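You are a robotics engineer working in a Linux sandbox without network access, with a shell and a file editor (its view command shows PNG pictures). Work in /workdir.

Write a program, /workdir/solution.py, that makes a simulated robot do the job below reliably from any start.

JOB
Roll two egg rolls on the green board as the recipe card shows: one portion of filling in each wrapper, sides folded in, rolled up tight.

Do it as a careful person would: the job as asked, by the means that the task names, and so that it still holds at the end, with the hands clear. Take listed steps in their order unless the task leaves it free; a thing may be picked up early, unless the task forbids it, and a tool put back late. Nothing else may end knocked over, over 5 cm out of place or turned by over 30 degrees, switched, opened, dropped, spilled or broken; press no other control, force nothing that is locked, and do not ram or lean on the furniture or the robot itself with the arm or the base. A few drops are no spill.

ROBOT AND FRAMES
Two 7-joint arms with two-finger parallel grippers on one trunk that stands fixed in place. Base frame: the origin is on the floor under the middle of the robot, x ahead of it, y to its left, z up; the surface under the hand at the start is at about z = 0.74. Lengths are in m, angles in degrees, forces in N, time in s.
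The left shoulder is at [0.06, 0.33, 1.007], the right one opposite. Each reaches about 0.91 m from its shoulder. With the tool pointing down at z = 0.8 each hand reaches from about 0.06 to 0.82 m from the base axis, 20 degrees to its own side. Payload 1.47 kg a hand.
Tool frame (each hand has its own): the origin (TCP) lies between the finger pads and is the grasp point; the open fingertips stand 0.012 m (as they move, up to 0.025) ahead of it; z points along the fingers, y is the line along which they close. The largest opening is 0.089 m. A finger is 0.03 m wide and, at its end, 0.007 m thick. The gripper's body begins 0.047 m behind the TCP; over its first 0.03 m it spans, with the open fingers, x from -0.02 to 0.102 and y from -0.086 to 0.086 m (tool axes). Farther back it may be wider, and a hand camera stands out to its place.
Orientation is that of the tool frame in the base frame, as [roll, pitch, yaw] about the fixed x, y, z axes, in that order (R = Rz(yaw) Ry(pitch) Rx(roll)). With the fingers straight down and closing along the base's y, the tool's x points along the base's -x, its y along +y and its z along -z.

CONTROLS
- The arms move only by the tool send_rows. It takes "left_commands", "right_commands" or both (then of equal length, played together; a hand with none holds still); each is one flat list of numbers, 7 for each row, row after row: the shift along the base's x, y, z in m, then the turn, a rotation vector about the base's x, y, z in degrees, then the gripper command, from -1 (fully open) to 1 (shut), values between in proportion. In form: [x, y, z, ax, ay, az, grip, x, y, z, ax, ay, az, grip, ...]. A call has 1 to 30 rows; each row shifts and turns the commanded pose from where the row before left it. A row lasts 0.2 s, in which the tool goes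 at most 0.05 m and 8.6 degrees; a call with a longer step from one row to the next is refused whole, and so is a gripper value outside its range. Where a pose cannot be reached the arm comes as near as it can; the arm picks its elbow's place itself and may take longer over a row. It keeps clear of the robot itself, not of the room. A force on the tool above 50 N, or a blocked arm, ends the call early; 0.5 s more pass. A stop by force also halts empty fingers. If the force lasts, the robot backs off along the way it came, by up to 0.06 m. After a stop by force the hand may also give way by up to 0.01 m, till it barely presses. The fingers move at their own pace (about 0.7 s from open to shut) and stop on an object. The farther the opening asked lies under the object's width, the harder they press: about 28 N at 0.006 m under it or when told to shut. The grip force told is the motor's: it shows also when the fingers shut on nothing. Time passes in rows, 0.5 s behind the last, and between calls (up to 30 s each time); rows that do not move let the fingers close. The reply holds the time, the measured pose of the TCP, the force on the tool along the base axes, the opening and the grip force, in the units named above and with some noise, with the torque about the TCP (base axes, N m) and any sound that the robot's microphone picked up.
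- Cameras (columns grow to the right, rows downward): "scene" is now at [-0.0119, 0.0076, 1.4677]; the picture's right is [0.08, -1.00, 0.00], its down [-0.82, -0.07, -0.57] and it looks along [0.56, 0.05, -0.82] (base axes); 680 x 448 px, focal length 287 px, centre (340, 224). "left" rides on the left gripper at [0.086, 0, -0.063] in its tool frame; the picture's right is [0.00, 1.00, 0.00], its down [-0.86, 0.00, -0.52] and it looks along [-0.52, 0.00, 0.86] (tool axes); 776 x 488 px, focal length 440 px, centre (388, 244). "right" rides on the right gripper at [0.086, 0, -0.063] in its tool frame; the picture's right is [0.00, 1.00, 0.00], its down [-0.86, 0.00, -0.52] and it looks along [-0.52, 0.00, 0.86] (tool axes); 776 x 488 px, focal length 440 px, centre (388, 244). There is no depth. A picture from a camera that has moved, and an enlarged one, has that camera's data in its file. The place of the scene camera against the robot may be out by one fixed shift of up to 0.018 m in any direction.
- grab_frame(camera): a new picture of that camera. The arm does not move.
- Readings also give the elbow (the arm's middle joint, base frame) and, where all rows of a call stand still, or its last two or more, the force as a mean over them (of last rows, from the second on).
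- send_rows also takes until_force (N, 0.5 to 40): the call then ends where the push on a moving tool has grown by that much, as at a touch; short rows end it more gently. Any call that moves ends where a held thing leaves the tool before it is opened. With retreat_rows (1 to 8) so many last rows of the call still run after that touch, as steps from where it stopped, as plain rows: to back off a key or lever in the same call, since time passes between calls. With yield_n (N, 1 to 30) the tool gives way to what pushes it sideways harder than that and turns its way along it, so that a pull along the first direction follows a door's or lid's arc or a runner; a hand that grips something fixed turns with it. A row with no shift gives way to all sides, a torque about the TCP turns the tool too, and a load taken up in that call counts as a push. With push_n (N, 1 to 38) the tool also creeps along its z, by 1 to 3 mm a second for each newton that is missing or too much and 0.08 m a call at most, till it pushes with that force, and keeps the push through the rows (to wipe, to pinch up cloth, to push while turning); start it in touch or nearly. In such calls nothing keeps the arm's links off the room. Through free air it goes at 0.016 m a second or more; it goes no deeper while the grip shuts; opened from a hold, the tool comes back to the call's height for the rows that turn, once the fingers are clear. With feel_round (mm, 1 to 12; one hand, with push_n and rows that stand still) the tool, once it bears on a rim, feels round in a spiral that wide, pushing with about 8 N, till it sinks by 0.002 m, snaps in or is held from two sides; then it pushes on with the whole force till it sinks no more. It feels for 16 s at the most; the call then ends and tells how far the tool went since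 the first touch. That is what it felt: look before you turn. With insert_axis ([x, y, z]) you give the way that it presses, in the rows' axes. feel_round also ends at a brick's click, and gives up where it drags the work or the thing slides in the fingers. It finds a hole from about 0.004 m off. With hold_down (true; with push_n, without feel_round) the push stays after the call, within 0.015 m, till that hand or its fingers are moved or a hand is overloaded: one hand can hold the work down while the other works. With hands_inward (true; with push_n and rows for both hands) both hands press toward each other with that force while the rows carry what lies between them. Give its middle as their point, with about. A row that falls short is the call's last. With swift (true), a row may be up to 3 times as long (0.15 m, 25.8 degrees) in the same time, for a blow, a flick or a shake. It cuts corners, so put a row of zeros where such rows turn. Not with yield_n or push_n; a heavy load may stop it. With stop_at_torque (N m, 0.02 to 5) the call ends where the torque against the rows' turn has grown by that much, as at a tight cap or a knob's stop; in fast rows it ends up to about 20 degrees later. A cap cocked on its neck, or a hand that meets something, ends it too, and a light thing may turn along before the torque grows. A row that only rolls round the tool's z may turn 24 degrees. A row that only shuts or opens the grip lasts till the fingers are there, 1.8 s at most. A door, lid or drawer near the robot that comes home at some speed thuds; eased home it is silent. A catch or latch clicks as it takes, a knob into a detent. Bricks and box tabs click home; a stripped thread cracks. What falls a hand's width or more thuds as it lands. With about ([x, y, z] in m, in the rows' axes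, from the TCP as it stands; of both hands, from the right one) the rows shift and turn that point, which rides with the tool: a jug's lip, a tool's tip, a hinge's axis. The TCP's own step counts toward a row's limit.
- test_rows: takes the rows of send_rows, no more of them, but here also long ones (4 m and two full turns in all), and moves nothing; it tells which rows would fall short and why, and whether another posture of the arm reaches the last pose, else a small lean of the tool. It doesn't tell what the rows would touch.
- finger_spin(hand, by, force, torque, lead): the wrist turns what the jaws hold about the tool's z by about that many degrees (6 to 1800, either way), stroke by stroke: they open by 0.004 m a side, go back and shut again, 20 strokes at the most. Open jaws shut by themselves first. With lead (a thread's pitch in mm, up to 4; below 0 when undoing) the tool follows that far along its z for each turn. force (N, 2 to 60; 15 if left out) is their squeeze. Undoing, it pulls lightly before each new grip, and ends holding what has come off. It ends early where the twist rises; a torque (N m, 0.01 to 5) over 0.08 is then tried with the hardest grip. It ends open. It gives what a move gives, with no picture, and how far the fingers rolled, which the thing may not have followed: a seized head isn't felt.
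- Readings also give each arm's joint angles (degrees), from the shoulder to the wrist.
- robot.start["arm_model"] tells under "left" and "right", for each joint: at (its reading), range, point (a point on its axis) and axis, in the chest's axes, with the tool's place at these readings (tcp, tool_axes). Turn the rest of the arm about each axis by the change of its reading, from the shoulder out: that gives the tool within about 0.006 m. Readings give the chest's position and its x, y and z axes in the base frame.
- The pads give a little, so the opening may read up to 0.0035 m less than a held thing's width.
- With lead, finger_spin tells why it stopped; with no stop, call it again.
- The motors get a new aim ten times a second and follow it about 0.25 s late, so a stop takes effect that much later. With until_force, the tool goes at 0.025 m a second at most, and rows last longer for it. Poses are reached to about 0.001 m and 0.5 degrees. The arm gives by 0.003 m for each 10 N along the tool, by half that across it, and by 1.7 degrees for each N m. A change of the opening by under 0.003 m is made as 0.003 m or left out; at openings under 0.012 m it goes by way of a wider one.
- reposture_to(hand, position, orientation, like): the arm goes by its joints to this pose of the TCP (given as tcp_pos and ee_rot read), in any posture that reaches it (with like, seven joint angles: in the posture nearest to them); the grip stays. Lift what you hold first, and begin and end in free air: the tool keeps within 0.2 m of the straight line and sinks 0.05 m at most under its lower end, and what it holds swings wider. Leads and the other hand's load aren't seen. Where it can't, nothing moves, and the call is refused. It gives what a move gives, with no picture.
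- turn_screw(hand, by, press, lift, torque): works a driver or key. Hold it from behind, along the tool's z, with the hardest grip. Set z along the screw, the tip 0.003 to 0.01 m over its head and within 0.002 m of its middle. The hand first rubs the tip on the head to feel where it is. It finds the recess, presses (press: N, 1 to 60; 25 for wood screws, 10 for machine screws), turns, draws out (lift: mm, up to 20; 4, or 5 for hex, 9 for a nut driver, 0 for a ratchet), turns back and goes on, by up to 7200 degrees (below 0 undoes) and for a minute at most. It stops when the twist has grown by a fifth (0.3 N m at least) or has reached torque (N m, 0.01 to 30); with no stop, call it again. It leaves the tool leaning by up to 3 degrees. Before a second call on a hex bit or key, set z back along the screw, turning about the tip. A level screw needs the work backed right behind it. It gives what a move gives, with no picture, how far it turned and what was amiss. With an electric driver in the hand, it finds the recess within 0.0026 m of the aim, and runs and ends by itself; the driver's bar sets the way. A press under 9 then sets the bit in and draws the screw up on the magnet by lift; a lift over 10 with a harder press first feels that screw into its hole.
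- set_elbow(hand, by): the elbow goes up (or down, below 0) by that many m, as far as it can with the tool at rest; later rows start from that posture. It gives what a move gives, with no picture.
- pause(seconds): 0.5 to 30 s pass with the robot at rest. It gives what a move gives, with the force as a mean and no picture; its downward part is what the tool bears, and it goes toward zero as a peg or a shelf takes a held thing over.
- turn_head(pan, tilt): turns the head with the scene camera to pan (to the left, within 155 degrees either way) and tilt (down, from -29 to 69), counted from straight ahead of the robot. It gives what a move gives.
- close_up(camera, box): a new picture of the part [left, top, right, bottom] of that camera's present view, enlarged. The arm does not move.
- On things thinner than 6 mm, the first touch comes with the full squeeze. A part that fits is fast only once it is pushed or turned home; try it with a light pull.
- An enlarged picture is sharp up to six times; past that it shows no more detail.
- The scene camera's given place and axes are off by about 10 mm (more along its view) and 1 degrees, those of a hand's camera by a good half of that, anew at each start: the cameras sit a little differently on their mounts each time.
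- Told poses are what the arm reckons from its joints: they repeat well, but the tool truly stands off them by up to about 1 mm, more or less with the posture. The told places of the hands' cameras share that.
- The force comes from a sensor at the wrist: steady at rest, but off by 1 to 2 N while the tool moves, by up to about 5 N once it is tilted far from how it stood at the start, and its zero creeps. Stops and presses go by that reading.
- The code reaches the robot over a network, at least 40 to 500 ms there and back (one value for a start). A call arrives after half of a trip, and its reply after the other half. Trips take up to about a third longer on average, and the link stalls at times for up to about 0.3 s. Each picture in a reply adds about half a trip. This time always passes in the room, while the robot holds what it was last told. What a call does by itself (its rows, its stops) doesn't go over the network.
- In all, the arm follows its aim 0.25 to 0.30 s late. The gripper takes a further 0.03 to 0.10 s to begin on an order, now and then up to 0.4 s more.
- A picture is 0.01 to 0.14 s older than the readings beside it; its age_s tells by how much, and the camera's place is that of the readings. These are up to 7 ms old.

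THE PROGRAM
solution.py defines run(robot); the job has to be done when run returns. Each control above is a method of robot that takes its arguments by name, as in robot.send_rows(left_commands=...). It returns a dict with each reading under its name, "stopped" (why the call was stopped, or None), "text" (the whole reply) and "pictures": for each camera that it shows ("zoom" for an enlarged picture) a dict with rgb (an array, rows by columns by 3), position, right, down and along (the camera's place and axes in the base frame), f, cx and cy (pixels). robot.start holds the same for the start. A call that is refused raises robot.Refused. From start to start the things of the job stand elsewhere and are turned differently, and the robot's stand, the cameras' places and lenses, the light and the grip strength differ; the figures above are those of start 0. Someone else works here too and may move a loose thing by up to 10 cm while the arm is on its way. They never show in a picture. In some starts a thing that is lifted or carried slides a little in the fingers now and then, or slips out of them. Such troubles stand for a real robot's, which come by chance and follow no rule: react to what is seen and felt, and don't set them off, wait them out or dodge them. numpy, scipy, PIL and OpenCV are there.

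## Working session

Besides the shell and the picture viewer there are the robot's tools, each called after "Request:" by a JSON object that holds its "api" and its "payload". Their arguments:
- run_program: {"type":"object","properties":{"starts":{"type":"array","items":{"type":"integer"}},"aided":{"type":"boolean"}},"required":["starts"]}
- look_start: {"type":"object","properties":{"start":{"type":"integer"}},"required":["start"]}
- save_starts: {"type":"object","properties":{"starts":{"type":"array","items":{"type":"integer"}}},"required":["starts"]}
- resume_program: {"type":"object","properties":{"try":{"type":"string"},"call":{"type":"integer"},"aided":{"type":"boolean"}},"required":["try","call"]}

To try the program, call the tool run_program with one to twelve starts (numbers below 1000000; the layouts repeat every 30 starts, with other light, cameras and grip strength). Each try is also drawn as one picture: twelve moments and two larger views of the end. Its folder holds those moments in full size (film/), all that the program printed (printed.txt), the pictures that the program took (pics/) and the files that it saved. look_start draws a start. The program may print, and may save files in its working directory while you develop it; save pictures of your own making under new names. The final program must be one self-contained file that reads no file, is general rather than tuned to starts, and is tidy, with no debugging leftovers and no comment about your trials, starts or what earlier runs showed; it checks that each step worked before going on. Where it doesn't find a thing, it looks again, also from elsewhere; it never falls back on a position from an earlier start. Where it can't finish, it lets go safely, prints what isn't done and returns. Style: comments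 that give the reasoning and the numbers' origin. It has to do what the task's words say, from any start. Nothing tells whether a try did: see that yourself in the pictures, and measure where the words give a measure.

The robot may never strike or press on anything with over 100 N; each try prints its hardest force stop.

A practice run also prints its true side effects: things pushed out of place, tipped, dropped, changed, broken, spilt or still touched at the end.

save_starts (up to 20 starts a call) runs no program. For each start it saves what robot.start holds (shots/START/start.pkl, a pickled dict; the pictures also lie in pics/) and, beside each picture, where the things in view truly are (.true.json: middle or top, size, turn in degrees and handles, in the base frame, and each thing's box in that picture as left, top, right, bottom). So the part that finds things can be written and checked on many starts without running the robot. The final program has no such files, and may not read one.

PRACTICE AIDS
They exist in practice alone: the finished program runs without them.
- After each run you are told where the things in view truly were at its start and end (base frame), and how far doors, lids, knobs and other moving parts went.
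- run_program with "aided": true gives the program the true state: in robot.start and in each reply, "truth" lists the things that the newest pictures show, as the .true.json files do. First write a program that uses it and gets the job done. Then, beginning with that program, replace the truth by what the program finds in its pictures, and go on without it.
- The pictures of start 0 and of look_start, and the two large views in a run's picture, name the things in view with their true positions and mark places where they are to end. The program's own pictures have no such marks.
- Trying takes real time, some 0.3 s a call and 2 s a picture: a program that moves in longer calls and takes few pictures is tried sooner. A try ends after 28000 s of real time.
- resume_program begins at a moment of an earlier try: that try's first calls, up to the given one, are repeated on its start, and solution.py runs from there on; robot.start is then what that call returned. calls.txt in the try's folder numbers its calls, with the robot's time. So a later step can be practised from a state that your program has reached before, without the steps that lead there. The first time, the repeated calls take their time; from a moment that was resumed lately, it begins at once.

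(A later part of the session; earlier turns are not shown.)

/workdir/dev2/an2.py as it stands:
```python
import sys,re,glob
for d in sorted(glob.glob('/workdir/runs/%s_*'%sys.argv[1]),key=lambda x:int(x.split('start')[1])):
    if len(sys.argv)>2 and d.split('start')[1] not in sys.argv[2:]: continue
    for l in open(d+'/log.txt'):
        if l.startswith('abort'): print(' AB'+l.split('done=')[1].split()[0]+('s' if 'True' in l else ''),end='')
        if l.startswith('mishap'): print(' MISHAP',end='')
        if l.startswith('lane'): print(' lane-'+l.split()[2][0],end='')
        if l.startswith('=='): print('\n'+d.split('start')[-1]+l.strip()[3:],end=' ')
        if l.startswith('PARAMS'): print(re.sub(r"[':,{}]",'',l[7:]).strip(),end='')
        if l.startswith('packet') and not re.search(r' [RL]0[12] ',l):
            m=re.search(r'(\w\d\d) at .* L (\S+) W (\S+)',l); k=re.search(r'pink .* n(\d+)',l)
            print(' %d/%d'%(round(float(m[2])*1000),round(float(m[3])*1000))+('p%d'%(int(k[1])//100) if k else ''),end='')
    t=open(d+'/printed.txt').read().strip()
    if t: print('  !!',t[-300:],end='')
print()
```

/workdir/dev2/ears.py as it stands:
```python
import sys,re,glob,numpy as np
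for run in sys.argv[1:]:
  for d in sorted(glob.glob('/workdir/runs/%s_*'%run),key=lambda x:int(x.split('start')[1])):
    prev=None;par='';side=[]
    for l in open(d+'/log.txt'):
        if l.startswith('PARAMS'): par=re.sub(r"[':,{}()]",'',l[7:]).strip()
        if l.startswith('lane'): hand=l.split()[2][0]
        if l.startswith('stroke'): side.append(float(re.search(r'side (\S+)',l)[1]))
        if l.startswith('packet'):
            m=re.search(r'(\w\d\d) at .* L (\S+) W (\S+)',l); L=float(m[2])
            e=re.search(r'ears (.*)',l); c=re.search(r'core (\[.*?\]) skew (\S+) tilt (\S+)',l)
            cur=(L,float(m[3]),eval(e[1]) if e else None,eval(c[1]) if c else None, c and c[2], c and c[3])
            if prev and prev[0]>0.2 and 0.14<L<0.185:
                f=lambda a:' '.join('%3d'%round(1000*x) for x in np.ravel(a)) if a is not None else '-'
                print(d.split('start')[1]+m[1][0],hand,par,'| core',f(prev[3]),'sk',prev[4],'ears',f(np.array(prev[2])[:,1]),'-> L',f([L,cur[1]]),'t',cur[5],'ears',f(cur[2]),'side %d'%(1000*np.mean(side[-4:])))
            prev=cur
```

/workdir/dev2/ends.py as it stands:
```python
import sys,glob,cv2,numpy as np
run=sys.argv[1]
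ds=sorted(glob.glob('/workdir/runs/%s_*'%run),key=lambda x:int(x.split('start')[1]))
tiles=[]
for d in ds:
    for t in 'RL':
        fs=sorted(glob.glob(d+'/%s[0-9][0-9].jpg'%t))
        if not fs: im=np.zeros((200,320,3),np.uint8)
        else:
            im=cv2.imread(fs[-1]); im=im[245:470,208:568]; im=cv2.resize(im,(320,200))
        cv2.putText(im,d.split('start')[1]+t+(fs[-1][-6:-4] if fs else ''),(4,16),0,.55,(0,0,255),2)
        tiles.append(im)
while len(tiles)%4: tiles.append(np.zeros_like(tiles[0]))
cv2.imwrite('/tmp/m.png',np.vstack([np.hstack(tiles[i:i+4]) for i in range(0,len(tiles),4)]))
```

```bash
cd /workdir/dev2; python3 an2.py 088; python3 ears.py 088; python3 ends.py 088; grep -v '^   \.' ../runs/088_start212/log.txt | cut -c1-260
```

```text
210R flip (-0.001 0.06) tuck 0.056 lane-l 210/105p9 155/121 95/124 AB12s 49/129 54/128
210L flip (-0.002 0.065) tuck 0.044 lane-r 211/105p5 165/128 107/123 54/129 55/128 54/128
211R flip (-0.001 0.06) tuck 0.044 lane-l 209/104p7 153/116 92/118 54/122
211L flip (-0.002 0.065) tuck 0.056 lane-l 210/105p10 153/118 91/120 53/119 52/122
212R flip (-0.002 0.065) tuck 0.044 lane-l 208/105p5 155/115 90/121 52/118
212L flip (-0.001 0.06) tuck 0.056 lane-l lane-l 200/104 205/106 205/103 204/103 lane-l 70/129 95/134 122/136 69/126 92/134 MISHAP 70/129 96/133 123/135 69/126 94/134 119/136  !! Not done: the left roll: the wrapper is out of sight
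Not done: the right roll: the wrapper is out of sight
213R flip (-0.002 0.065) tuck 0.056 lane-l 210/104p9 AB30s 159/120 103/120 54/122
213L flip (-0.001 0.06) tuck 0.044 lane-l 210/104p7 163/116 106/119 52/124 51/126 51/125 51/122
214R flip (-0.001 0.06) tuck 0.056 lane-l 212/106p8 AB30s 159/118 94/120 52/121
214L flip (-0.002 0.065) tuck 0.044 lane-l 211/104p8 AB30s 162/126 107/122 51/131 52/129 49/120
215R flip (-0.001 0.06) tuck 0.044 lane-l 211/105p7 162/116 103/118 54/120
215L flip (-0.002 0.065) tuck 0.056 lane-l 210/105p10 154/118 91/123 52/125 52/120
216R flip (-0.001 0.06) tuck 0.056 lane-l 210/105p9 162/120 100/118 51/126
216L flip (-0.002 0.065) tuck 0.044 lane-r 209/105p9 164/122p4 AB24s 109/118 80/128 lane-r 80/128 56/131 50/126
218R flip (-0.001 0.06) tuck 0.044 lane-l 210/106p5 159/116 96/118 53/124
218L flip (-0.002 0.065) tuck 0.056 lane-r 207/106p9 156/119 91/124 54/120 52/124
219R flip (-0.001 0.06) tuck 0.044 lane-r 210/104p7 157/116 98/116 AB8s 88/118 lane-l 89/119 54/120
219L flip (-0.002 0.065) tuck 0.056 lane-r 210/105p10 160/120p4 98/121 52/126 51/119
220R flip (-0.002 0.065) tuck 0.044 lane-l 211/105p10 155/120 lane-l 155/120 94/122 52/122
220L flip (-0.001 0.06) tuck 0.056 lane-r 210/106p9 162/118 lane-r 162/118 100/122 54/122 50/122
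221R flip (-0.001 0.06) tuck 0.056 lane-l 211/106p12 159/134 95/135 52/138
221L flip (-0.002 0.065) tuck 0.044 lane-r 211/104p5 164/116 104/118 51/119 52/122 49/138
222R flip (-0.001 0.06) tuck 0.044 lane-l 211/105p7 157/120 lane-l 158/120 96/120 54/120
222L flip (-0.002 0.065) tuck 0.056 lane-r 210/105p10 157/120 96/121 52/125 49/120
210R l flip -0.001 0.06 tuck 0.056 | core  25   1 sk 0 ears  29 -28 -> L 155 121 t 177 ears  30  46   7  15 -63  12 side 6
210L r flip -0.002 0.065 tuck 0.044 | core  28   1 sk -0 ears   8  -7 -> L 165 128 t 165 ears  29  37  10  27 -39  13 side 0
211R l flip -0.001 0.06 tuck 0.044 | core  28  -1 sk -0 ears  25  -7 -> L 153 116 t 175 ears  30  45  11  33 -21  16 side 6
211L l flip -0.002 0.065 tuck 0.056 | core  28  -1 sk 1 ears  28 -28 -> L 153 118 t 179 ears  30  43  11  29 -40   8 side -3
212R l flip -0.002 0.065 tuck 0.044 | core  26  -2 sk -0 ears   8  -6 -> L 155 115 t 165 ears  33  28  16  30 -19  17 side -3
212L l flip -0.001 0.06 tuck 0.056 | core  20  -1 sk 1 ears  22 -16 -> L 163 103 t 20 ears -40  16  40  -8 -25  55 side -2
213R l flip -0.002 0.065 tuck 0.056 | core  28   0 sk 1 ears  28 -28 -> L 159 120 t 161 ears  32  45   6  30 -35   9 side 4
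213L l flip -0.001 0.06 tuck 0.044 | core  25  -1 sk -2 ears  26  -7 -> L 163 116 t 159 ears  27  45   8  16 -14  11 side -3
214R l flip -0.001 0.06 tuck 0.056 | core  28   0 sk -0 ears  27 -29 -> L 159 118 t 168 ears  31  36  14  33 -49   7 side 7
214L l flip -0.002 0.065 tuck 0.044 | core  25   0 sk -0 ears  27 -23 -> L 162 126 t 169 ears  30  38   6  27 -56  12 side 3
215R l flip -0.001 0.06 tuck 0.044 | core  26   0 sk -0 ears  24  -9 -> L 162 116 t 175 ears  19  40   6  20 -17  14 side 0
215L l flip -0.002 0.065 tuck 0.056 | core  27   0 sk -1 ears  29 -28 -> L 154 118 t 167 ears  19  32   5  23 -53   6 side 0
216R l flip -0.001 0.06 tuck 0.056 | core  26   1 sk 1 ears  28 -29 -> L 162 120 t 172 ears  28  46   7  26 -39   6 side 1
216L r flip -0.002 0.065 tuck 0.044 | core  25   0 sk -1 ears  22 -21 -> L 164 122 t 155 ears  24  49  12  17 -44   6 side -7
218R l flip -0.001 0.06 tuck 0.044 | core  28   0 sk -0 ears  23  -7 -> L 159 116 t 177 ears  30  34  19  34 -18  18 side 10
218L r flip -0.002 0.065 tuck 0.056 | core  28   1 sk 0 ears  24 -24 -> L 156 119 t 178 ears  30  51  16  24 -29   6 side -8
219R r flip -0.001 0.06 tuck 0.044 | core  29   1 sk 1 ears   8 -24 -> L 157 116 t 160 ears  24  21  26  33 -29  12 side -4
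219L r flip -0.002 0.065 tuck 0.056 | core  28   0 sk -3 ears  31 -27 -> L 160 120 t 178 ears  23  49   8  16 -39   6 side 1
220R l flip -0.002 0.065 tuck 0.044 | core  28   0 sk -2 ears  27 -19 -> L 155 120 t 175 ears  28  43  12  17 -26  11 side 0
220L r flip -0.001 0.06 tuck 0.056 | core  27  -1 sk 0 ears  30 -25 -> L 162 118 t 161 ears  28  54  14  16 -28   5 side -9
221R l flip -0.001 0.06 tuck 0.056 | core  26   2 sk -0 ears  28 -49 -> L 159 134 t 168 ears  29  44  10   2 -74  18 side 13
221L r flip -0.002 0.065 tuck 0.044 | core  29   0 sk -0 ears   7  -7 -> L 164 116 t 170 ears  29  23  23  21 -17  14 side -11
222R l flip -0.001 0.06 tuck 0.044 | core  26   1 sk -2 ears  25  -8 -> L 157 120 t 171 ears  27  35  12  13 -59   7 side 12
222L r flip -0.002 0.065 tuck 0.056 | core  26   1 sk 0 ears  27 -37 -> L 157 120 t 177 ears  27  39   9  15 -48   6 side -1
calibrated #14 miss 0.0006 z 0.7520 err [-0.0008, 0.0007] mount [-0.002, -0.001, -0.0064, 0.0038, -0.003, -0.0003]
calibrated #21 miss 0.0006 z 0.7520 err [-0.0007, 0.0004] mount [0.0003, -0.0026, 0.0185, -0.0001, 0.0002, 0.0002]
sheet #24 miss 0.0005 z 0.7520 err [-0.0007, 0.0004]
filling #27 err [-0.0014, 0.0025] yawerr -1.7 tilt 0
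grip #31 w 0.0264 g 1.9
filling #38 err [-0.0007, -0.0017] yawerr 0.6 tilt 0
grip #42 w 0.0267 g 1.8
sheet #49 miss 0.0005 z 0.7520 err [-0.0007, -0.0008]
filling #53 err [-0.0013, -0.0024] yawerr 1.5 tilt 0
grip #57 w 0.0273 g 1.5
sheet #63 miss 0.0005 z 0.7520 err [-0.0008, -0.0004]
placed #63 err [-0.0015, -0.0012] yawerr -1.1 tilt 0 off [0.0012, -0.002] skew 1.7
== R
sheet #65 miss 0.0005 z 0.7520 err [-0.0007, 0.0001]
filling #71 err [-0.0021, -0.0025] yawerr 0.5 tilt 1
grip #75 w 0.026 g 2.0
sheet #81 miss 0.0005 z 0.7520 err [-0.0008, -0.0003]
placed #81 err [-0.0021, -0.0009] yawerr -0.2 tilt 0 off [0.0008, -0.0025] skew 0.9
pinch #86 w 0.0028 g 28.0
pinch #96 w 0.0028 g 27.8
packet #101 R01 at [-0.103, -0.122] yaw -0.8 L 0.210 W 0.106 tail -0.001 pink [0.012, 0.037] n1005 | core [0.021, -0.001] skew 1 tilt 0 | far [0.206, -0.001] top 0.051 open 0.51 ears [[-0.019, 0.018, 0.047], [-0.013, -0.02, 0.051]]
PARAMS {'flip': (-0.002, 0.065), 'tuck': 0.044}
lane #112 left near [-0.135, -0.17] turn 0 strain 0.000
packet #122 R02 at [-0.132, -0.166] yaw -0.1 L 0.211 W 0.104 tail -0.000 pink [0.012, 0.037] n947 | core [0.024, -0.001] skew 0 tilt 0 | far [0.21, -0.0] top 0.052 open 0.51 ears [[-0.014, 0.017, 0.052], [-0.01, -0.018, 0.052]]
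free #124 left q [62.0, 13.0, -6.0, 147.0, -115.0, 58.0, 160.0] E [0.12, 0.23, 1.28]
tuck #127 height=0.004303836109791237 force=[-0.9  0.3  2.1]
packet #130 R03 at [-0.131, -0.166] yaw 0.1 L 0.208 W 0.105 tail -0.001 pink [0.016, 0.04] n510 | core [0.026, -0.002] skew -0 tilt 2 | far [0.207, -0.001] top 0.031 open 0.51 ears [[-0.025, 0.008, 0.016], [-0.022, -0.006, 0.02]]
free #132 left q [61.0, 22.0, -3.0, 145.0, -119.0, 74.0, 169.0] E [0.14, 0.19, 1.26]
stroke #135 tcp -0.019 z 0.0249 F -2.2 1.5 11.7 contact -0.004 (0.015) side 0.009
stroke #136 tcp 0.022 z 0.0255 F -0.6 0.7 12.1 contact 0.019 (-0.004) side -0.004
stroke #137 tcp 0.063 z 0.0246 F 0.8 0.1 10.5 contact 0.037 (-0.025) side -0.014
stroke #138 tcp 0.099 z 0.0148 F -5.1 2.5 14.4 contact 0.051 (-0.049) side 0.009
stroke #139 tcp 0.112 z 0.0157 F -2.7 1.9 14.1 contact 0.057 (-0.055) side -0.003
packet #143 R04 at [-0.074, -0.165] yaw 0.1 L 0.155 W 0.115 tail -0.002 | core [0.024, -0.004] skew 1 tilt 165 | far [0.155, -0.004] top 0.037 open 0.38 ears [[0.033, 0.028, 0.016], [0.03, -0.019, 0.017]]
seam #143 seam=0.155
free #145 left q [55.0, 23.0, -7.0, 138.0, -126.0, 64.0, 166.0] E [0.16, 0.2, 1.26]
stroke #148 tcp -0.014 z 0.0296 F 1.5 1.2 7.5 contact 0.003 (0.017) side 0.008
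stroke #149 tcp 0.025 z 0.0263 F -1.2 1.9 13.9 contact 0.014 (-0.012) side 0.004
stroke #150 tcp 0.066 z 0.0269 F 1.1 0.8 11.9 contact 0.042 (-0.024) side -0.008
stroke #151 tcp 0.104 z 0.0195 F -0.2 0.4 11.0 contact 0.051 (-0.053) side 0.001
stroke #152 tcp 0.123 z 0.0192 F -2.9 0.7 13.0 contact 0.065 (-0.057) side -0.005
packet #156 R05 at [-0.007, -0.165] yaw -0.8 L 0.090 W 0.121 tail -0.000 | core [0.022, -0.003] skew -1 tilt 2 | far [0.09, -0.001] top 0.035 open 0.22 ears [[-0.017, 0.02, 0.012], [-0.016, -0.02, 0.021]]
seam #156 seam=0.09
free #158 left q [49.0, 28.0, -8.0, 130.0, -133.0, 61.0, 166.0] E [0.19, 0.2, 1.24]
stroke #161 tcp -0.018 z 0.0310 F 0.1 0.5 8.1 contact -0.004 (0.013) side 0.000
stroke #162 tcp 0.021 z 0.0306 F -4.9 0.6 14.7 contact 0.011 (-0.009) side -0.008
stroke #163 tcp 0.062 z 0.0329 F -0.2 -1.8 13.7 contact 0.038 (-0.024) side 0.004
stroke #164 tcp 0.099 z 0.0229 F -0.8 -0.6 6.2 contact 0.053 (-0.046) side 0.001
stroke #165 tcp 0.113 z 0.0231 F -0.3 -0.2 2.4 contact 0.044 (-0.070) side -0.005
packet #168 R06 at [0.053, -0.168] yaw -0.8 L 0.052 W 0.118 tail 0.001 | core [0.023, -0.002] skew 1 tilt 158 | far [0.033, 0.001] top 0.040 open 0.12 ears [[0.017, 0.017, 0.026], [0.015, -0.02, 0.018]]
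seam #168 seam=0.029
== L
sheet #172 miss 0.0006 z 0.7520 err [-0.0006, -0.0008]
placed #172 err [-0.0018, -0.001] yawerr -0.9 tilt 0 off [0.0017, -0.0029] skew 1.7
pinch #177 w 0.0028 g 27.4
pinch #187 w 0.0028 g 27.4
packet #192 L01 at [-0.101, 0.125] yaw -1.0 L 0.208 W 0.106 tail -0.002 pink [0.01, 0.036] n970 | core [0.02, -0.001] skew 1 tilt 0 | far [0.204, -0.001] top 0.050 open 0.51 ears [[-0.018, 0.022, 0.05], [-0.014, -0.016, 0.05]]
PARAMS {'flip': (-0.001, 0.06), 'tuck': 0.056}
lane #203 left near [-0.134, 0.003] turn 30 strain 0.000
moved #217 by=[ 0.07179974 -0.00075141] turn=0.7001389996779581
packet #221 L02 at [-0.158, 0.021] yaw 11.2 L 0.163 W 0.103 tail 0.001 | core [-0.004, -0.001] skew 22 tilt 20 | far [0.158, 0.069] top 0.055 open 0.51 ears [[-0.04, 0.016, 0.04], [-0.008, -0.025, 0.055]]
lane #221 left near [-0.16, 0.002] turn 21 strain 0.000
packet #232 L03 at [-0.186, 0.002] yaw 37.6 L 0.200 W 0.104 tail -0.004 | core [0.018, 0.001] skew -4 tilt 31 | far [0.197, -0.004] top 0.043 open 0.51 ears [[-0.023, 0.039, 0.043], [-0.025, -0.017, 0.042]]
packet #234 L04 at [-0.192, -0.001] yaw 37.0 L 0.205 W 0.106 tail -0.003 | core [0.024, -0.001] skew -3 tilt 31 | far [0.203, -0.004] top 0.043 open 0.51 ears [[-0.023, 0.039, 0.043], [-0.025, -0.018, 0.042]]
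free #236 left q [57.0, 12.0, -11.0, 148.0, -88.0, 67.0, 159.0] E [0.13, 0.24, 1.28]
tuck #239 height=0.003651221557346429 force=[-2.6 -1.2  3.1]
packet #242 L05 at [-0.195, -0.0] yaw 34.9 L 0.205 W 0.103 tail -0.002 | core [0.026, -0.001] skew -2 tilt 31 | far [0.202, -0.004] top 0.028 open 0.51 ears [[-0.033, 0.028, 0.015], [-0.032, -0.025, 0.028]]
free #244 left q [57.0, 21.0, -8.0, 147.0, -93.0, 78.0, 168.0] E [0.15, 0.21, 1.26]
stroke #246 tcp -0.019 z 0.0204 F 0.0 0.4 0.1 contact -0.033 (-0.014) side -0.002
packet #249 L06 at [-0.195, -0.0] yaw 34.9 L 0.204 W 0.103 tail -0.001 | core [0.025, -0.001] skew -2 tilt 31 | far [0.202, -0.003] top 0.028 open 0.51 ears [[-0.033, 0.028, 0.015], [-0.032, -0.025, 0.028]]
seam #249 seam=0.204
lane #249 left near [-0.199, 0.008] turn 30 strain 0.000
moved #264 by=[ 0.07240832 -0.00139466] turn=1.5384332758919042
packet #268 L07 at [-0.14, 0.081] yaw 1.1 L 0.070 W 0.129 tail -0.008 | core [-0.102, -0.062] skew 26 tilt 29 | far [0.059, 0.022] top 0.041 open 0.52 ears [[-0.038, 0.012, 0.02], [-0.001, -0.027, 0.041]]
packet #270 L08 at [-0.164, 0.076] yaw 1.1 L 0.095 W 0.134 tail 0.002 | core [-0.078, -0.056] skew 26 tilt 29 | far [0.084, 0.028] top 0.041 open 0.52 ears [[-0.038, 0.012, 0.02], [-0.001, -0.027, 0.041]]
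packet #272 L09 at [-0.19, 0.065] yaw 1.1 L 0.122 W 0.136 tail 0.013 | core [-0.052, -0.044] skew 26 tilt 29 | far [0.109, 0.04] top 0.041 open 0.52 ears [[-0.038, 0.012, 0.02], [-0.001, -0.027, 0.041]]
packet #274 L10 at [-0.138, 0.083] yaw 1.1 L 0.069 W 0.126 tail -0.008 | core [-0.104, -0.064] skew 26 tilt 29 | far [0.057, 0.02] top 0.041 open 0.52 ears [[-0.038, 0.012, 0.02], [-0.001, -0.027, 0.041]]
packet #276 L11 at [-0.161, 0.078] yaw 1.1 L 0.092 W 0.134 tail 0.000 | core [-0.081, -0.058] skew 26 tilt 29 | far [0.08, 0.026] top 0.041 open 0.52 ears [[-0.038, 0.012, 0.02], [-0.001, -0.027, 0.041]]
mishap #276 
packet #278 L12 at [-0.14, 0.081] yaw 1.1 L 0.070 W 0.129 tail -0.008 | core [-0.102, -0.062] skew 26 tilt 29 | far [0.059, 0.022] top 0.041 open 0.52 ears [[-0.038, 0.012, 0.02], [-0.001, -0.027, 0.041]]
packet #280 L13 at [-0.165, 0.075] yaw 1.9 L 0.096 W 0.133 tail 0.003 | core [-0.078, -0.053] skew 25 tilt 29 | far [0.085, 0.028] top 0.041 open 0.52 ears [[-0.038, 0.012, 0.02], [-0.001, -0.027, 0.041]]
packet #282 L14 at [-0.191, 0.063] yaw 1.9 L 0.123 W 0.135 tail 0.013 | core [-0.052, -0.042] skew 25 tilt 29 | far [0.11, 0.04] top 0.041 open 0.52 ears [[-0.038, 0.012, 0.02], [-0.001, -0.027, 0.041]]
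packet #284 L15 at [-0.138, 0.083] yaw 1.1 L 0.069 W 0.126 tail -0.008 | core [-0.103, -0.064] skew 26 tilt 29 | far [0.058, 0.021] top 0.041 open 0.52 ears [[-0.038, 0.012, 0.02], [-0.0, -0.027, 0.041]]
packet #286 L16 at [-0.163, 0.076] yaw 1.1 L 0.094 W 0.134 tail 0.002 | core [-0.078, -0.057] skew 26 tilt 29 | far [0.083, 0.028] top 0.041 open 0.52 ears [[-0.038, 0.012, 0.02], [-0.0, -0.027, 0.041]]
packet #288 L17 at [-0.188, 0.065] yaw 1.1 L 0.119 W 0.136 tail 0.013 | core [-0.054, -0.045] skew 26 tilt 29 | far [0.107, 0.04] top 0.041 open 0.52 ears [[-0.038, 0.012, 0.02], [-0.0, -0.027, 0.041]]
```

View /workdir/runs/088_start212/film.png

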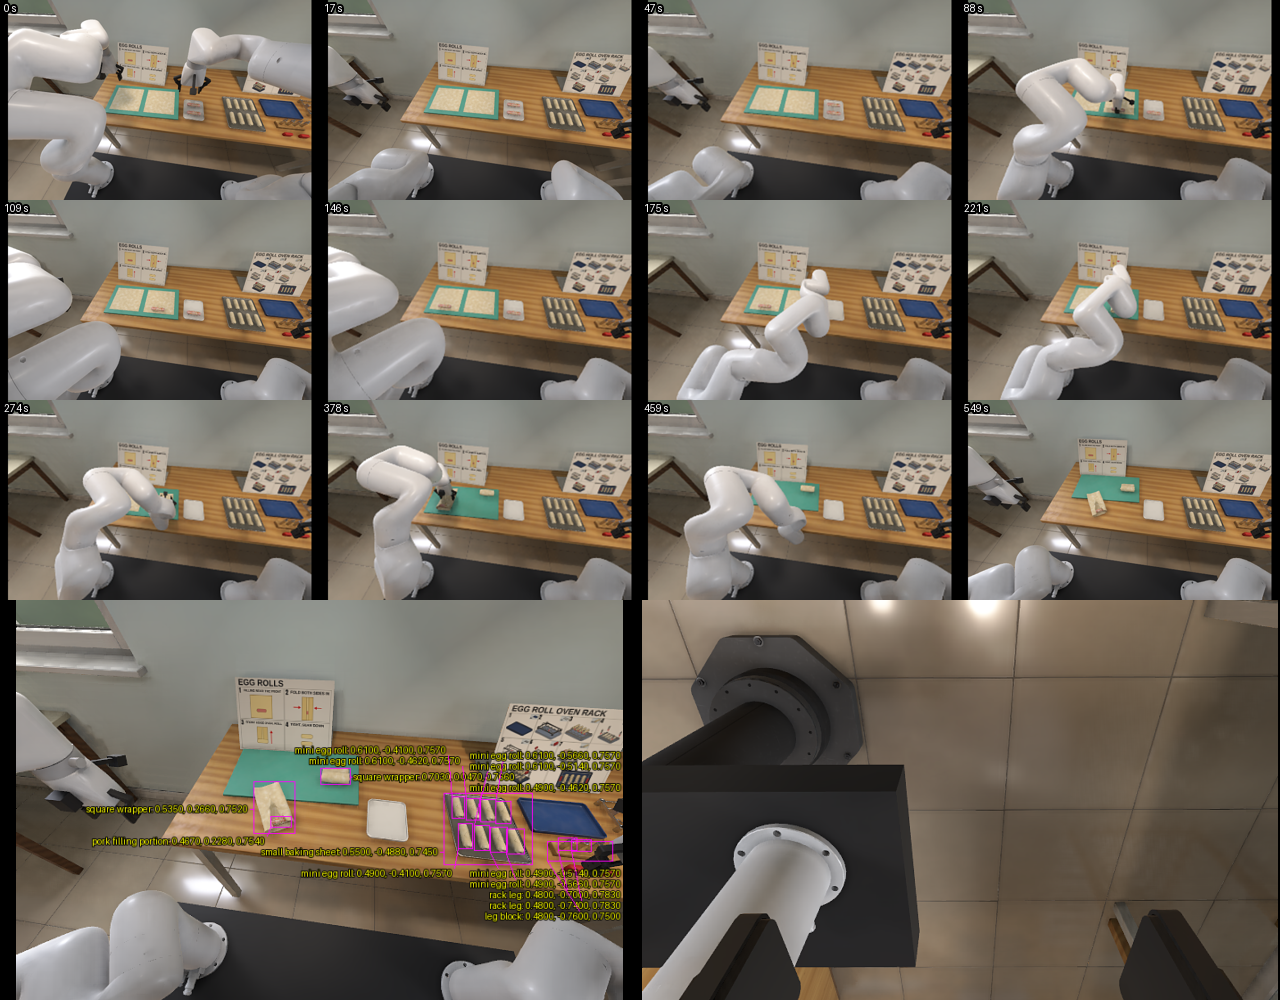

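```bash
cd /workdir/dev2; awk '/^lane #203/,/^packet #232/' ../runs/088_start212/log.txt | cut -c1-220; echo; awk '/^lane #249/,/^packet #268/' ../runs/088_start212/log.txt | cut -c1-220; sed -n 200,222p ../runs/088_start212/calls.txt | cut -c1-200; grep -n 'lane' ../runs/085_start182/log.txt; ls ../runs | grep -E 'start(2|32|62|92|122|152|182|212)$'
```

```text
lane #203 left near [-0.134, 0.003] turn 30 strain 0.000
   .204 t=384.5 l n=2 - p=[0.5563, 0.3402, 0.785] F=[-0.5, 0.3, -0.1] w=0.0704 g=0.1 stopped in row 2 (left hand): the held thing left the tool;  
   .205 t=385.3 l n=1 - p=[0.5575, 0.3401, 0.7887] F=[-0.4, -0.1, 0.1] w=0.0704 g=0.0  
   .206 t=388.0 l n=11 U p=[0.5575, 0.3402, 0.7744] F=[-0.9, 0.2, 1.3] w=0.0704 g=1.0 stopped in row 10 (left hand): the force on the tool changed 
   .207 t=389.2 l n=3 P p=[0.5576, 0.3402, 0.7739] F=[-1.9, 0.0, 4.3] w=0.0707 g=1.4  
   .208 t=394.0 l n=21 P p=[0.5199, 0.2689, 0.7742] F=[-0.1, 0.8, 2.8] w=0.0704 g=0.3  
   .209 t=395.4 l n=4 - p=[0.5199, 0.2683, 0.803] F=[-0.3, 0.0, -0.2] w=0.0704 g=0.1  
   .210 t=399.1 l n=15 - p=[0.3498, 0.0003, 0.9497] F=[-0.7, 0.0, 0.0] w=0.0887 g=0.1  
   .212 t=404.1 l n=9 - p=[0.4416, 0.2228, 0.8891] F=[0.0, 0.4, 0.8] w=0.0887 g=0.1  
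   .214 t=406.6 l n=9 - p=[0.3497, -0.0002, 0.9499] F=[0.4, 1.9, 0.2] w=0.0887 g=0.1  
   .215 t=409.2 l n=10 - p=[0.3501, -0.0003, 0.9501] F=[-0.3, -0.1, -0.1] w=0.0887 g=0.0  
   .216 t=413.1 l n=16 - p=[0.2701, 0.5307, 1.0198] F=[-0.4, -0.2, 0.2] w=0.0887 g=0.0  
moved #217 by=[ 0.07179974 -0.00075141] turn=0.7001389996779581
   .218 t=417.2 l n=16 - p=[0.3497, 0.0001, 0.9499] F=[-0.4, 0.1, 0.2] w=0.0887 g=0.1  
   .220 t=422.4 l n=10 - p=[0.5132, 0.2202, 0.8891] F=[-0.1, 0.5, 0.7] w=0.0887 g=0.0  
packet #221 L02 at [-0.158, 0.021] yaw 11.2 L 0.163 W 0.103 tail 0.001 | core [-0.004, -0.001] skew 22 tilt 20 | far [0.158, 0.069] top 0.055 open 0.51 ears [[-0.04, 0.016, 0.04], [-0.008, -0.025, 0.055]]
lane #221 left near [-0.16, 0.002] turn 21 strain 0.000
   .222 t=425.6 l n=10 - p=[0.3495, -0.0002, 0.9501] F=[0.7, 1.7, 0.1] w=0.0887 g=0.0  
   .223 t=428.2 l n=10 - p=[0.3501, -0.0004, 0.9504] F=[-0.3, -0.1, -0.2] w=0.0887 g=0.0  
   .224 t=431.8 l n=14 - p=[0.5779, 0.2547, 0.7884] F=[-0.4, -0.1, 0.3] w=0.0716 g=0.0  
   .225 t=434.5 l n=11 U p=[0.578, 0.2552, 0.7742] F=[-0.6, 0.6, 2.1] w=0.0691 g=1.2 stopped in row 10 (left hand): the force on the tool changed 
   .226 t=435.7 l n=3 P p=[0.5781, 0.2551, 0.7741] F=[-0.9, 0.6, 2.9] w=0.0691 g=0.9  
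   .227 t=437.9 l n=8 P p=[0.5725, 0.2535, 0.7738] F=[0.9, 0.4, 3.9] w=0.0691 g=1.1  
   .228 t=439.3 l n=4 - p=[0.5716, 0.2533, 0.8027] F=[-0.4, -0.1, 0.1] w=0.0688 g=0.0  
   .229 t=442.9 l n=15 - p=[0.35, 0.0009, 0.9503] F=[-0.3, 0.0, 0.0] w=0.0871 g=0.1  
   .231 t=447.9 l n=9 - p=[0.4878, 0.2184, 0.8892] F=[0.1, 0.6, 0.8] w=0.0871 g=0.0  
packet #232 L03 at [-0.186, 0.002] yaw 37.6 L 0.200 W 0.104 tail -0.004 | core [0.018, 0.001] skew -4 tilt 31 | far [0.197, -0.004] top 0.043 open 0.51 ears [[-0.023, 0.039, 0.043], [-0.025, -0.017, 0.042]]

lane #249 left near [-0.199, 0.008] turn 30 strain 0.000
   .250 t=478.8 l n=9 - p=[0.3503, -0.0009, 0.9495] F=[0.5, 1.6, 0.2] w=0.0883 g=0.0  
   .251 t=481.5 l n=10 - p=[0.3505, 0.0004, 0.9504] F=[-0.1, -0.5, 0.9] w=0.0883 g=0.0  
   .252 t=484.7 l n=13 - p=[0.5256, 0.2711, 0.7875] F=[-0.4, -0.1, 0.3] w=0.0704 g=0.1  
   .253 t=487.3 l n=11 U p=[0.5261, 0.2711, 0.7744] F=[-0.7, -0.1, 1.5] w=0.0704 g=0.3 stopped in row 10 (left hand): the force on the tool changed 
   .254 t=488.5 l n=3 P p=[0.5262, 0.2709, 0.7739] F=[-1.8, 0.1, 4.5] w=0.0707 g=1.4  
   .255 t=489.7 l n=3 P p=[0.5254, 0.2724, 0.7741] F=[0.1, -0.6, 2.7] w=0.0707 g=0.4  
   .256 t=491.1 l n=4 - p=[0.5255, 0.2728, 0.8026] F=[-0.5, -0.1, 0.0] w=0.0704 g=0.2  
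   .257 t=494.8 l n=15 - p=[0.3498, 0.0007, 0.9505] F=[-0.5, -0.1, 0.0] w=0.0883 g=0.0  
   .259 t=499.8 l n=9 - p=[0.449, 0.2253, 0.8898] F=[-0.3, 0.5, 0.9] w=0.0883 g=0.0  
   .261 t=502.3 l n=9 - p=[0.3508, -0.0011, 0.9498] F=[0.5, 1.8, -0.1] w=0.0883 g=0.0  
   .262 t=505.1 l n=10 - p=[0.3502, -0.0003, 0.9503] F=[-0.5, 0.0, 0.1] w=0.0883 g=0.1  
   .263 t=508.9 l n=16 - p=[0.2698, 0.5311, 1.0202] F=[-0.6, -0.1, 0.4] w=0.0883 g=0.0  
moved #264 by=[ 0.07240832 -0.00139466] turn=1.5384332758919042
   .265 t=513.1 l n=16 - p=[0.3494, 0.0003, 0.9499] F=[-0.7, 0.2, 0.1] w=0.0883 g=0.0  
   .267 t=518.3 l n=10 - p=[0.5208, 0.2197, 0.8888] F=[-0.1, 0.5, 0.8] w=0.0883 g=0.0  
packet #268 L07 at [-0.14, 0.081] yaw 1.1 L 0.070 W 0.129 tail -0.008 | core [-0.102, -0.062] skew 26 tilt 29 | far [0.059, 0.022] top 0.041 open 0.52 ears [[-0.038, 0.012, 0.02], [-0.001, -0.027, 0.041]]
200 378.5 s send_rows
201 379.3 s send_rows
202 381.9 s send_rows
203 383.1 s send_rows
204 384.5 s send_rows
205 385.3 s send_rows
206 388.0 s send_rows
207 389.2 s send_rows
208 394.0 s send_rows
209 395.4 s send_rows
210 399.1 s send_rows
211 401.6 s reposture_to
212 404.1 s send_rows
213 404.1 s grab_frame
214 406.6 s send_rows
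215 409.2 s send_rows
216 413.1 s send_rows
217 413.1 s grab_frame
218 417.2 s send_rows
219 419.8 s reposture_to
220 422.4 s send_rows
221 422.5 s grab_frame
222 425.6 s send_rows
86:lane #82 left near [-0.135, -0.17] turn 0 strain 0.000
154:lane #129 left near [-0.008, -0.18] turn 0 strain 0.000
217:lane #172 left near [0.004, -0.18] turn 0 strain 0.000
262:lane #204 left near [0.005, -0.18] turn 0 strain 0.000
290:lane #226 left near [0.006, -0.18] turn 0 strain 0.000
373:lane #293 left near [-0.134, 0.013] turn 30 strain 0.000
385:lane #305 left near [-0.073, 0.018] turn 21 strain 0.000
408:lane #325 left near [-0.073, 0.019] turn 21 strain 0.000
431:lane #345 left near [-0.074, 0.022] turn 21 strain 0.000
549:lane #432 left near [0.007, -0.18] turn 0 strain 0.000
005_start2
030_start2
032_start2
036_start2
037_start32
047_start62
056_start62
058_start92
061_start92
067_start122
085_start182
088_start212
```

```bash
cd /workdir/runs; for d in $(ls | grep -E 'start(2|32|62|92|122|152|182|212)$'); do echo $d; grep -h '^lane' $d/log.txt 2>/dev/null | head -5; done; ls 088_start212/film 088_start212/pics | head -80
```

```text
005_start2
030_start2
032_start2
036_start2
lane #92 left near [-0.135, -0.175] turn -2 strain 0.000
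lane #219 left near [-0.127, -0.026] turn 16 strain 0.014
lane #307 left near [0.017, 0.015] turn 16 strain 0.000
037_start32
047_start62
lane #111 left near [-0.135, -0.17] turn -2 strain 0.000
lane #238 left near [-0.087, -0.02] turn 16 strain 0.000
lane #274 left near [-0.082, -0.022] turn 16 strain 0.000
lane #335 left near [-0.01, -0.001] turn 16 strain 0.000
lane #398 left near [-0.001, 0.016] turn 16 strain 0.000
056_start62
058_start92
061_start92
lane #93 left near [-0.135, -0.17] turn 0 strain 0.000
lane #203 left near [-0.106, 0.033] turn 30 strain 0.000
lane #265 left near [0.005, 0.117] turn 24 strain 0.000
067_start122
lane #94 left near [-0.135, -0.17] turn 0 strain 0.000
lane #219 left near [-0.134, 0.003] turn 30 strain 0.000
085_start182
lane #82 left near [-0.135, -0.17] turn 0 strain 0.000
lane #129 left near [-0.008, -0.18] turn 0 strain 0.000
lane #172 left near [0.004, -0.18] turn 0 strain 0.000
lane #204 left near [0.005, -0.18] turn 0 strain 0.000
lane #226 left near [0.006, -0.18] turn 0 strain 0.000
088_start212
lane #112 left near [-0.135, -0.17] turn 0 strain 0.000
lane #203 left near [-0.134, 0.003] turn 30 strain 0.000
lane #221 left near [-0.16, 0.002] turn 21 strain 0.000
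lane #249 left near [-0.199, 0.008] turn 30 strain 0.000
088_start212/film:
00_0s.png
01_17s.png
02_47s.png
03_88s.png
04_109s.png
05_146s.png
06_175s.png
07_221s.png
08_274s.png
09_378s.png
10_459s.png
11_549s.png

088_start212/pics:
000_left.json
000_left.png
000_right.json
000_right.png
000_scene.json
000_scene.png
011_scene.json
011_scene.png
013_left.json
013_left.png
016_left.json
016_left.png
018_left.json
018_left.png
022_right.json
022_right.png
025_right.json
025_right.png
027_right.json
027_right.png
031_left.json
031_left.png
035_right.json
035_right.png
050_left.json
050_left.png
065_left.json
065_left.png
067_scene.json
067_scene.png
069_left.json
069_left.png
081_left.json
081_left.png
084_left.json
084_left.png
086_left.json
086_left.png
089_scene.json
089_scene.png
091_left.json
091_left.png
103_left.json
103_left.png
115_left.json
115_left.png
126_left.json
126_left.png
150_left.json
150_left.png
159_left.json
159_left.png
174_left.json
174_left.png
188_left.json
188_left.png
202_left.json
202_left.png
206_left.json
206_left.png
217_left.json
217_left.png
228_left.json
228_left.png
251_left.json
```

```bash
cd /workdir/runs/088_start212; ls pics | grep -E 'scene.png|^(2|3)[0-9][0-9]_left.png' | tr '\n' ' '; cat printed.txt; ls; python3 - <<'E'
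import cv2,glob,numpy as np
fs=sorted(glob.glob('pics/*_scene.png'))[1:]
t=[]
for f in fs:
    im=cv2.imread(f)[120:300,180:480]; im=cv2.resize(im,None,fx=2,fy=2,interpolation=cv2.INTER_CUBIC); cv2.putText(im,f[5:8],(4,20),0,.7,(0,0,255),2); t.append(im)
while len(t)%2: t.append(np.zeros_like(t[0]))
cv2.imwrite('/tmp/m.png',np.vstack([np.hstack(t[i:i+2]) for i in range(0,len(t),2)]))
E
awk '/^lane #219/,/^free/' ../067_start122/log.txt | cut -c1-200; awk '/^lane #293/,/^lane #305/' ../085_start182/log.txt | cut -c1-200
```

```text
000_scene.png 011_scene.png 067_scene.png 089_scene.png 202_left.png 206_left.png 217_left.png 228_left.png 251_left.png 255_scene.png 259_left.png 271_left.png 273_left.png 282_left.png 289_left.png 301_left.png 305_scene.png 309_left.png 311_left.png 313_left.png 315_left.png 317_left.png 319_left.png 321_left.png 323_left.png 325_left.png 327_left.png 329_left.png 332_left.png Not done: the left roll: the wrapper is out of sight
Not done: the right roll: the wrapper is out of sight
L01.jpg
L02.jpg
L03.jpg
L04.jpg
L05.jpg
L06.jpg
L07.jpg
L08.jpg
L09.jpg
L10.jpg
L11.jpg
L12.jpg
L13.jpg
L14.jpg
L15.jpg
L16.jpg
L17.jpg
R01.jpg
R02.jpg
R03.jpg
R04.jpg
R05.jpg
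R06.jpg
calls.txt
film
film.png
log.txt
pics
printed.txt
solution.py
lane #219 left near [-0.134, 0.003] turn 30 strain 0.000
   .220 t=365.4 l n=2 - p=[0.5548, 0.3391, 0.7847] F=[-0.2, -0.3, -0.2] w=0.0697 g=0.1 stopped in row 2 (left hand): the held thing left the tool;  
   .221 t=366.2 l n=1 - p=[0.5552, 0.3397, 0.7877] F=[-0.2, 0.2, -0.3] w=0.0697 g=0.0  
   .222 t=368.7 l n=11 U p=[0.5557, 0.3395, 0.7753] F=[-0.5, -0.4, 1.4] w=0.0697 g=0.2 stopped in row 10 (left hand): the force on the tool changed 
   .223 t=369.9 l n=3 P p=[0.5558, 0.3395, 0.7748] F=[-1.3, -0.3, 4.4] w=0.0697 g=0.7  
   .224 t=374.7 l n=21 P p=[0.518, 0.2681, 0.7749] F=[0.4, 0.9, 2.8] w=0.0697 g=0.3  
   .225 t=376.1 l n=4 - p=[0.5173, 0.2678, 0.8037] F=[-0.3, -0.3, 0.0] w=0.0697 g=0.0  
   .226 t=379.8 l n=15 - p=[0.3501, -0.0, 0.9504] F=[0.0, -0.1, -0.3] w=0.0863 g=0.1  
   .228 t=384.6 l n=9 - p=[0.4377, 0.2208, 0.8951] F=[-0.6, 0.3, 1.2] w=0.0863 g=0.0  
packet #229 L02 at [-0.129, 0.009] yaw 29.7 L 0.211 W 0.104 tail 0.000 pink [0.012, 0.037] n1226 | core [0.026, 0.001] skew 0 tilt 0 | far [0.213, 0.001] top 0.054 open 0.52
   .230 t=386.8 l n=7 - p=[0.4472, 0.2294, 0.8372] F=[-1.0, -0.3, 2.3] w=0.0863 g=0.0  
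   .231 t=388.0 l n=3 - p=[0.4471, 0.2294, 0.8373] F=[-1.0, -0.4, 2.3] w=0.0863 g=0.0  
free #231 left q [62.0, 18.0, -13.0, 153.0, -98.0, 76.0, 170.0] E [0.14, 0.21, 1.27]
lane #293 left near [-0.134, 0.013] turn 30 strain 0.000
   .294 t=595.9 l n=2 - p=[0.5821, 0.3437, 0.784] F=[-0.4, 0.5, -0.4] w=0.0685 g=0.1 stopped in row 2 (left hand): the held thing left the tool;  
   .295 t=597.7 l n=1 - p=[0.5833, 0.3434, 0.7879] F=[-0.3, 0.4, -0.7] w=0.0685 g=0.1  
   .296 t=600.3 l n=11 U p=[0.5832, 0.3434, 0.7744] F=[-0.4, 0.0, 0.8] w=0.0685 g=0.0 stopped in row 10 (left hand): the force on the tool changed 
   .297 t=601.7 l n=3 P p=[0.5834, 0.3434, 0.7741] F=[-1.4, -0.1, 3.5] w=0.0689 g=0.5  
   .298 t=606.6 l n=21 P p=[0.542, 0.2916, 0.774] F=[0.6, 1.8, 3.3] w=0.0689 g=0.9  
   .299 t=608.2 l n=4 - p=[0.5408, 0.2911, 0.803] F=[-0.3, 0.5, -0.3] w=0.0685 g=0.2  
   .300 t=612.0 l n=15 - p=[0.3502, -0.0001, 0.9497] F=[-0.4, 0.4, -0.4] w=0.0888 g=0.0  
   .302 t=617.2 l n=9 - p=[0.4417, 0.2309, 0.8953] F=[-0.5, -0.5, 0.9] w=0.0888 g=0.2  
packet #303 L02 at [-0.069, 0.057] yaw 2.7 L 0.121 W 0.161 tail 0.043 | core [-0.018, -0.034] skew 36 tilt 22 | far [0.13, 0.074] top 0.053 open 0.52 ears [[-0.036, 0.006, 0.038], [-0.001, -0.023, 0.0
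   .304 t=619.6 l n=6 - p=[0.5066, 0.2733, 0.8947] F=[-0.8, -0.3, 0.2] w=0.0888 g=0.0  
packet #305 L03 at [-0.063, 0.06] yaw 2.7 L 0.117 W 0.160 tail 0.041 | core [-0.024, -0.037] skew 36 tilt 22 | far [0.124, 0.071] top 0.053 open 0.52 ears [[-0.036, 0.006, 0.038], [-0.001, -0.023, 0.0
lane #305 left near [-0.073, 0.018] turn 21 strain 0.000
```

View /tmp/m.png

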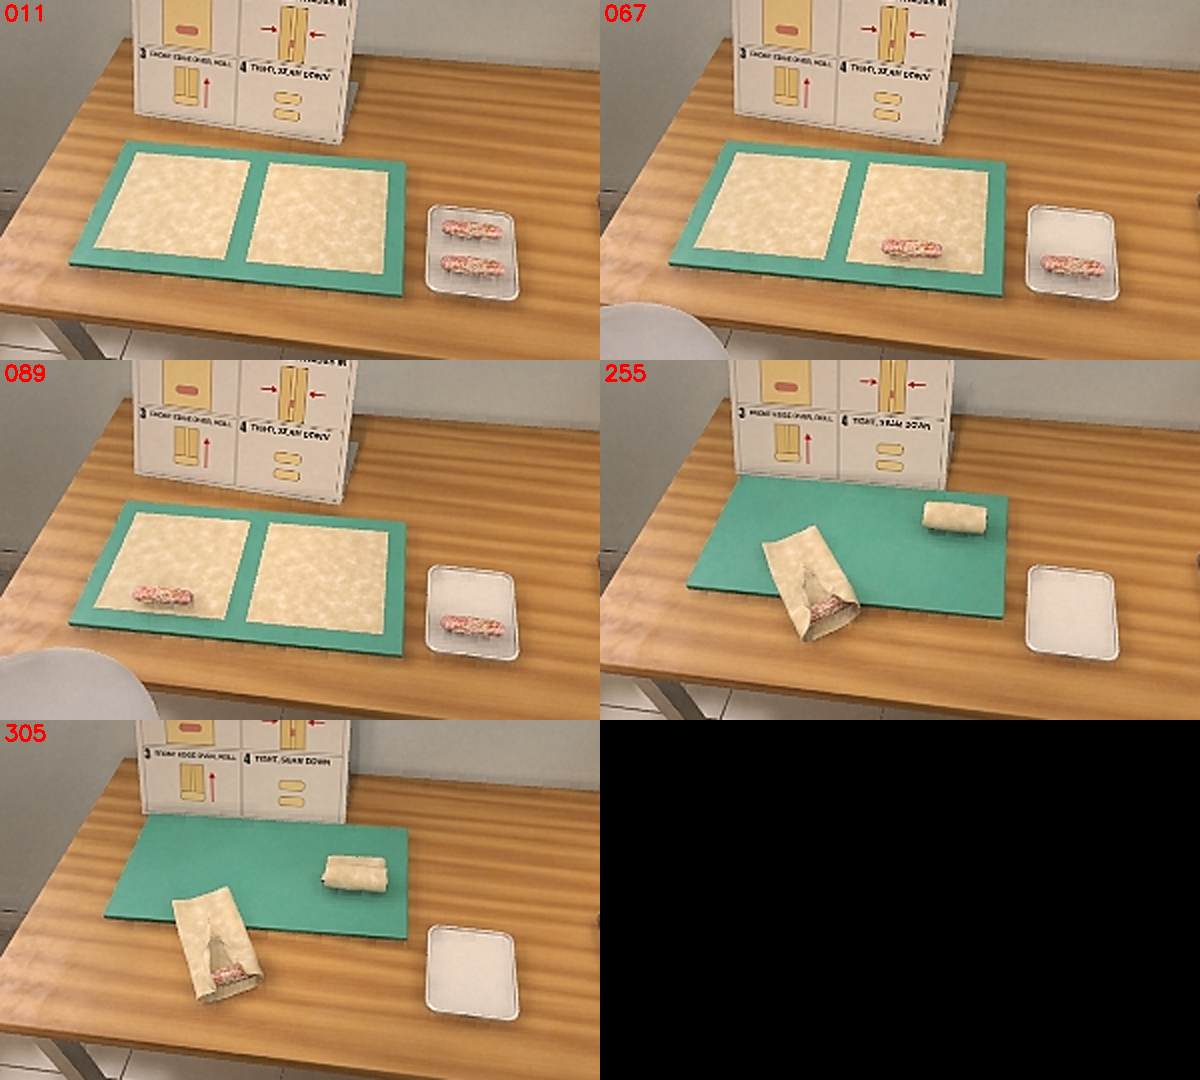

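```bash
cd /workdir/dev2; python3 ends.py 088; cp /tmp/m.png /tmp/m1.png; python3 - <<'E'
import cv2,numpy as np
d='/workdir/runs/088_start212/'
t=[cv2.resize(cv2.imread(d+f),None,fx=.7,fy=.7) for f in ['pics/251_left.png','L02.jpg','L03.jpg','L07.jpg','L08.jpg','L09.jpg']]
cv2.imwrite('/tmp/m2.png',np.vstack([np.hstack(t[i:i+2]) for i in range(0,6,2)]))
E
cat k8.py | head -60
```

```text
from k6 import *
d='/workdir/runs/085_start182'
b,mounts,hb,size=board_of(d)
v=View(load(d+'/pics/349_left'),mounts[0])
g=Frame([0.434,0.229,BOARD_Z],31)
p=Packet(v,g,0.215); print(p.frame.origin,p.frame.yaw,p.length,p.width,p.core)
v=View(load(d+'/pics/092_left'),mounts[0]) 
import time; t=time.time(); c=Cook.__new__(Cook); c.board=b; print(c.board_moved(v),time.time()-t)
t=time.time(); p=Packet(View(load(d+'/pics/117_left'),mounts[0]),b.moved(-0.135,-0.17),0.215); print(p.frame.origin,p.frame.yaw,p.length,p.width,p.core,time.time()-t)
```

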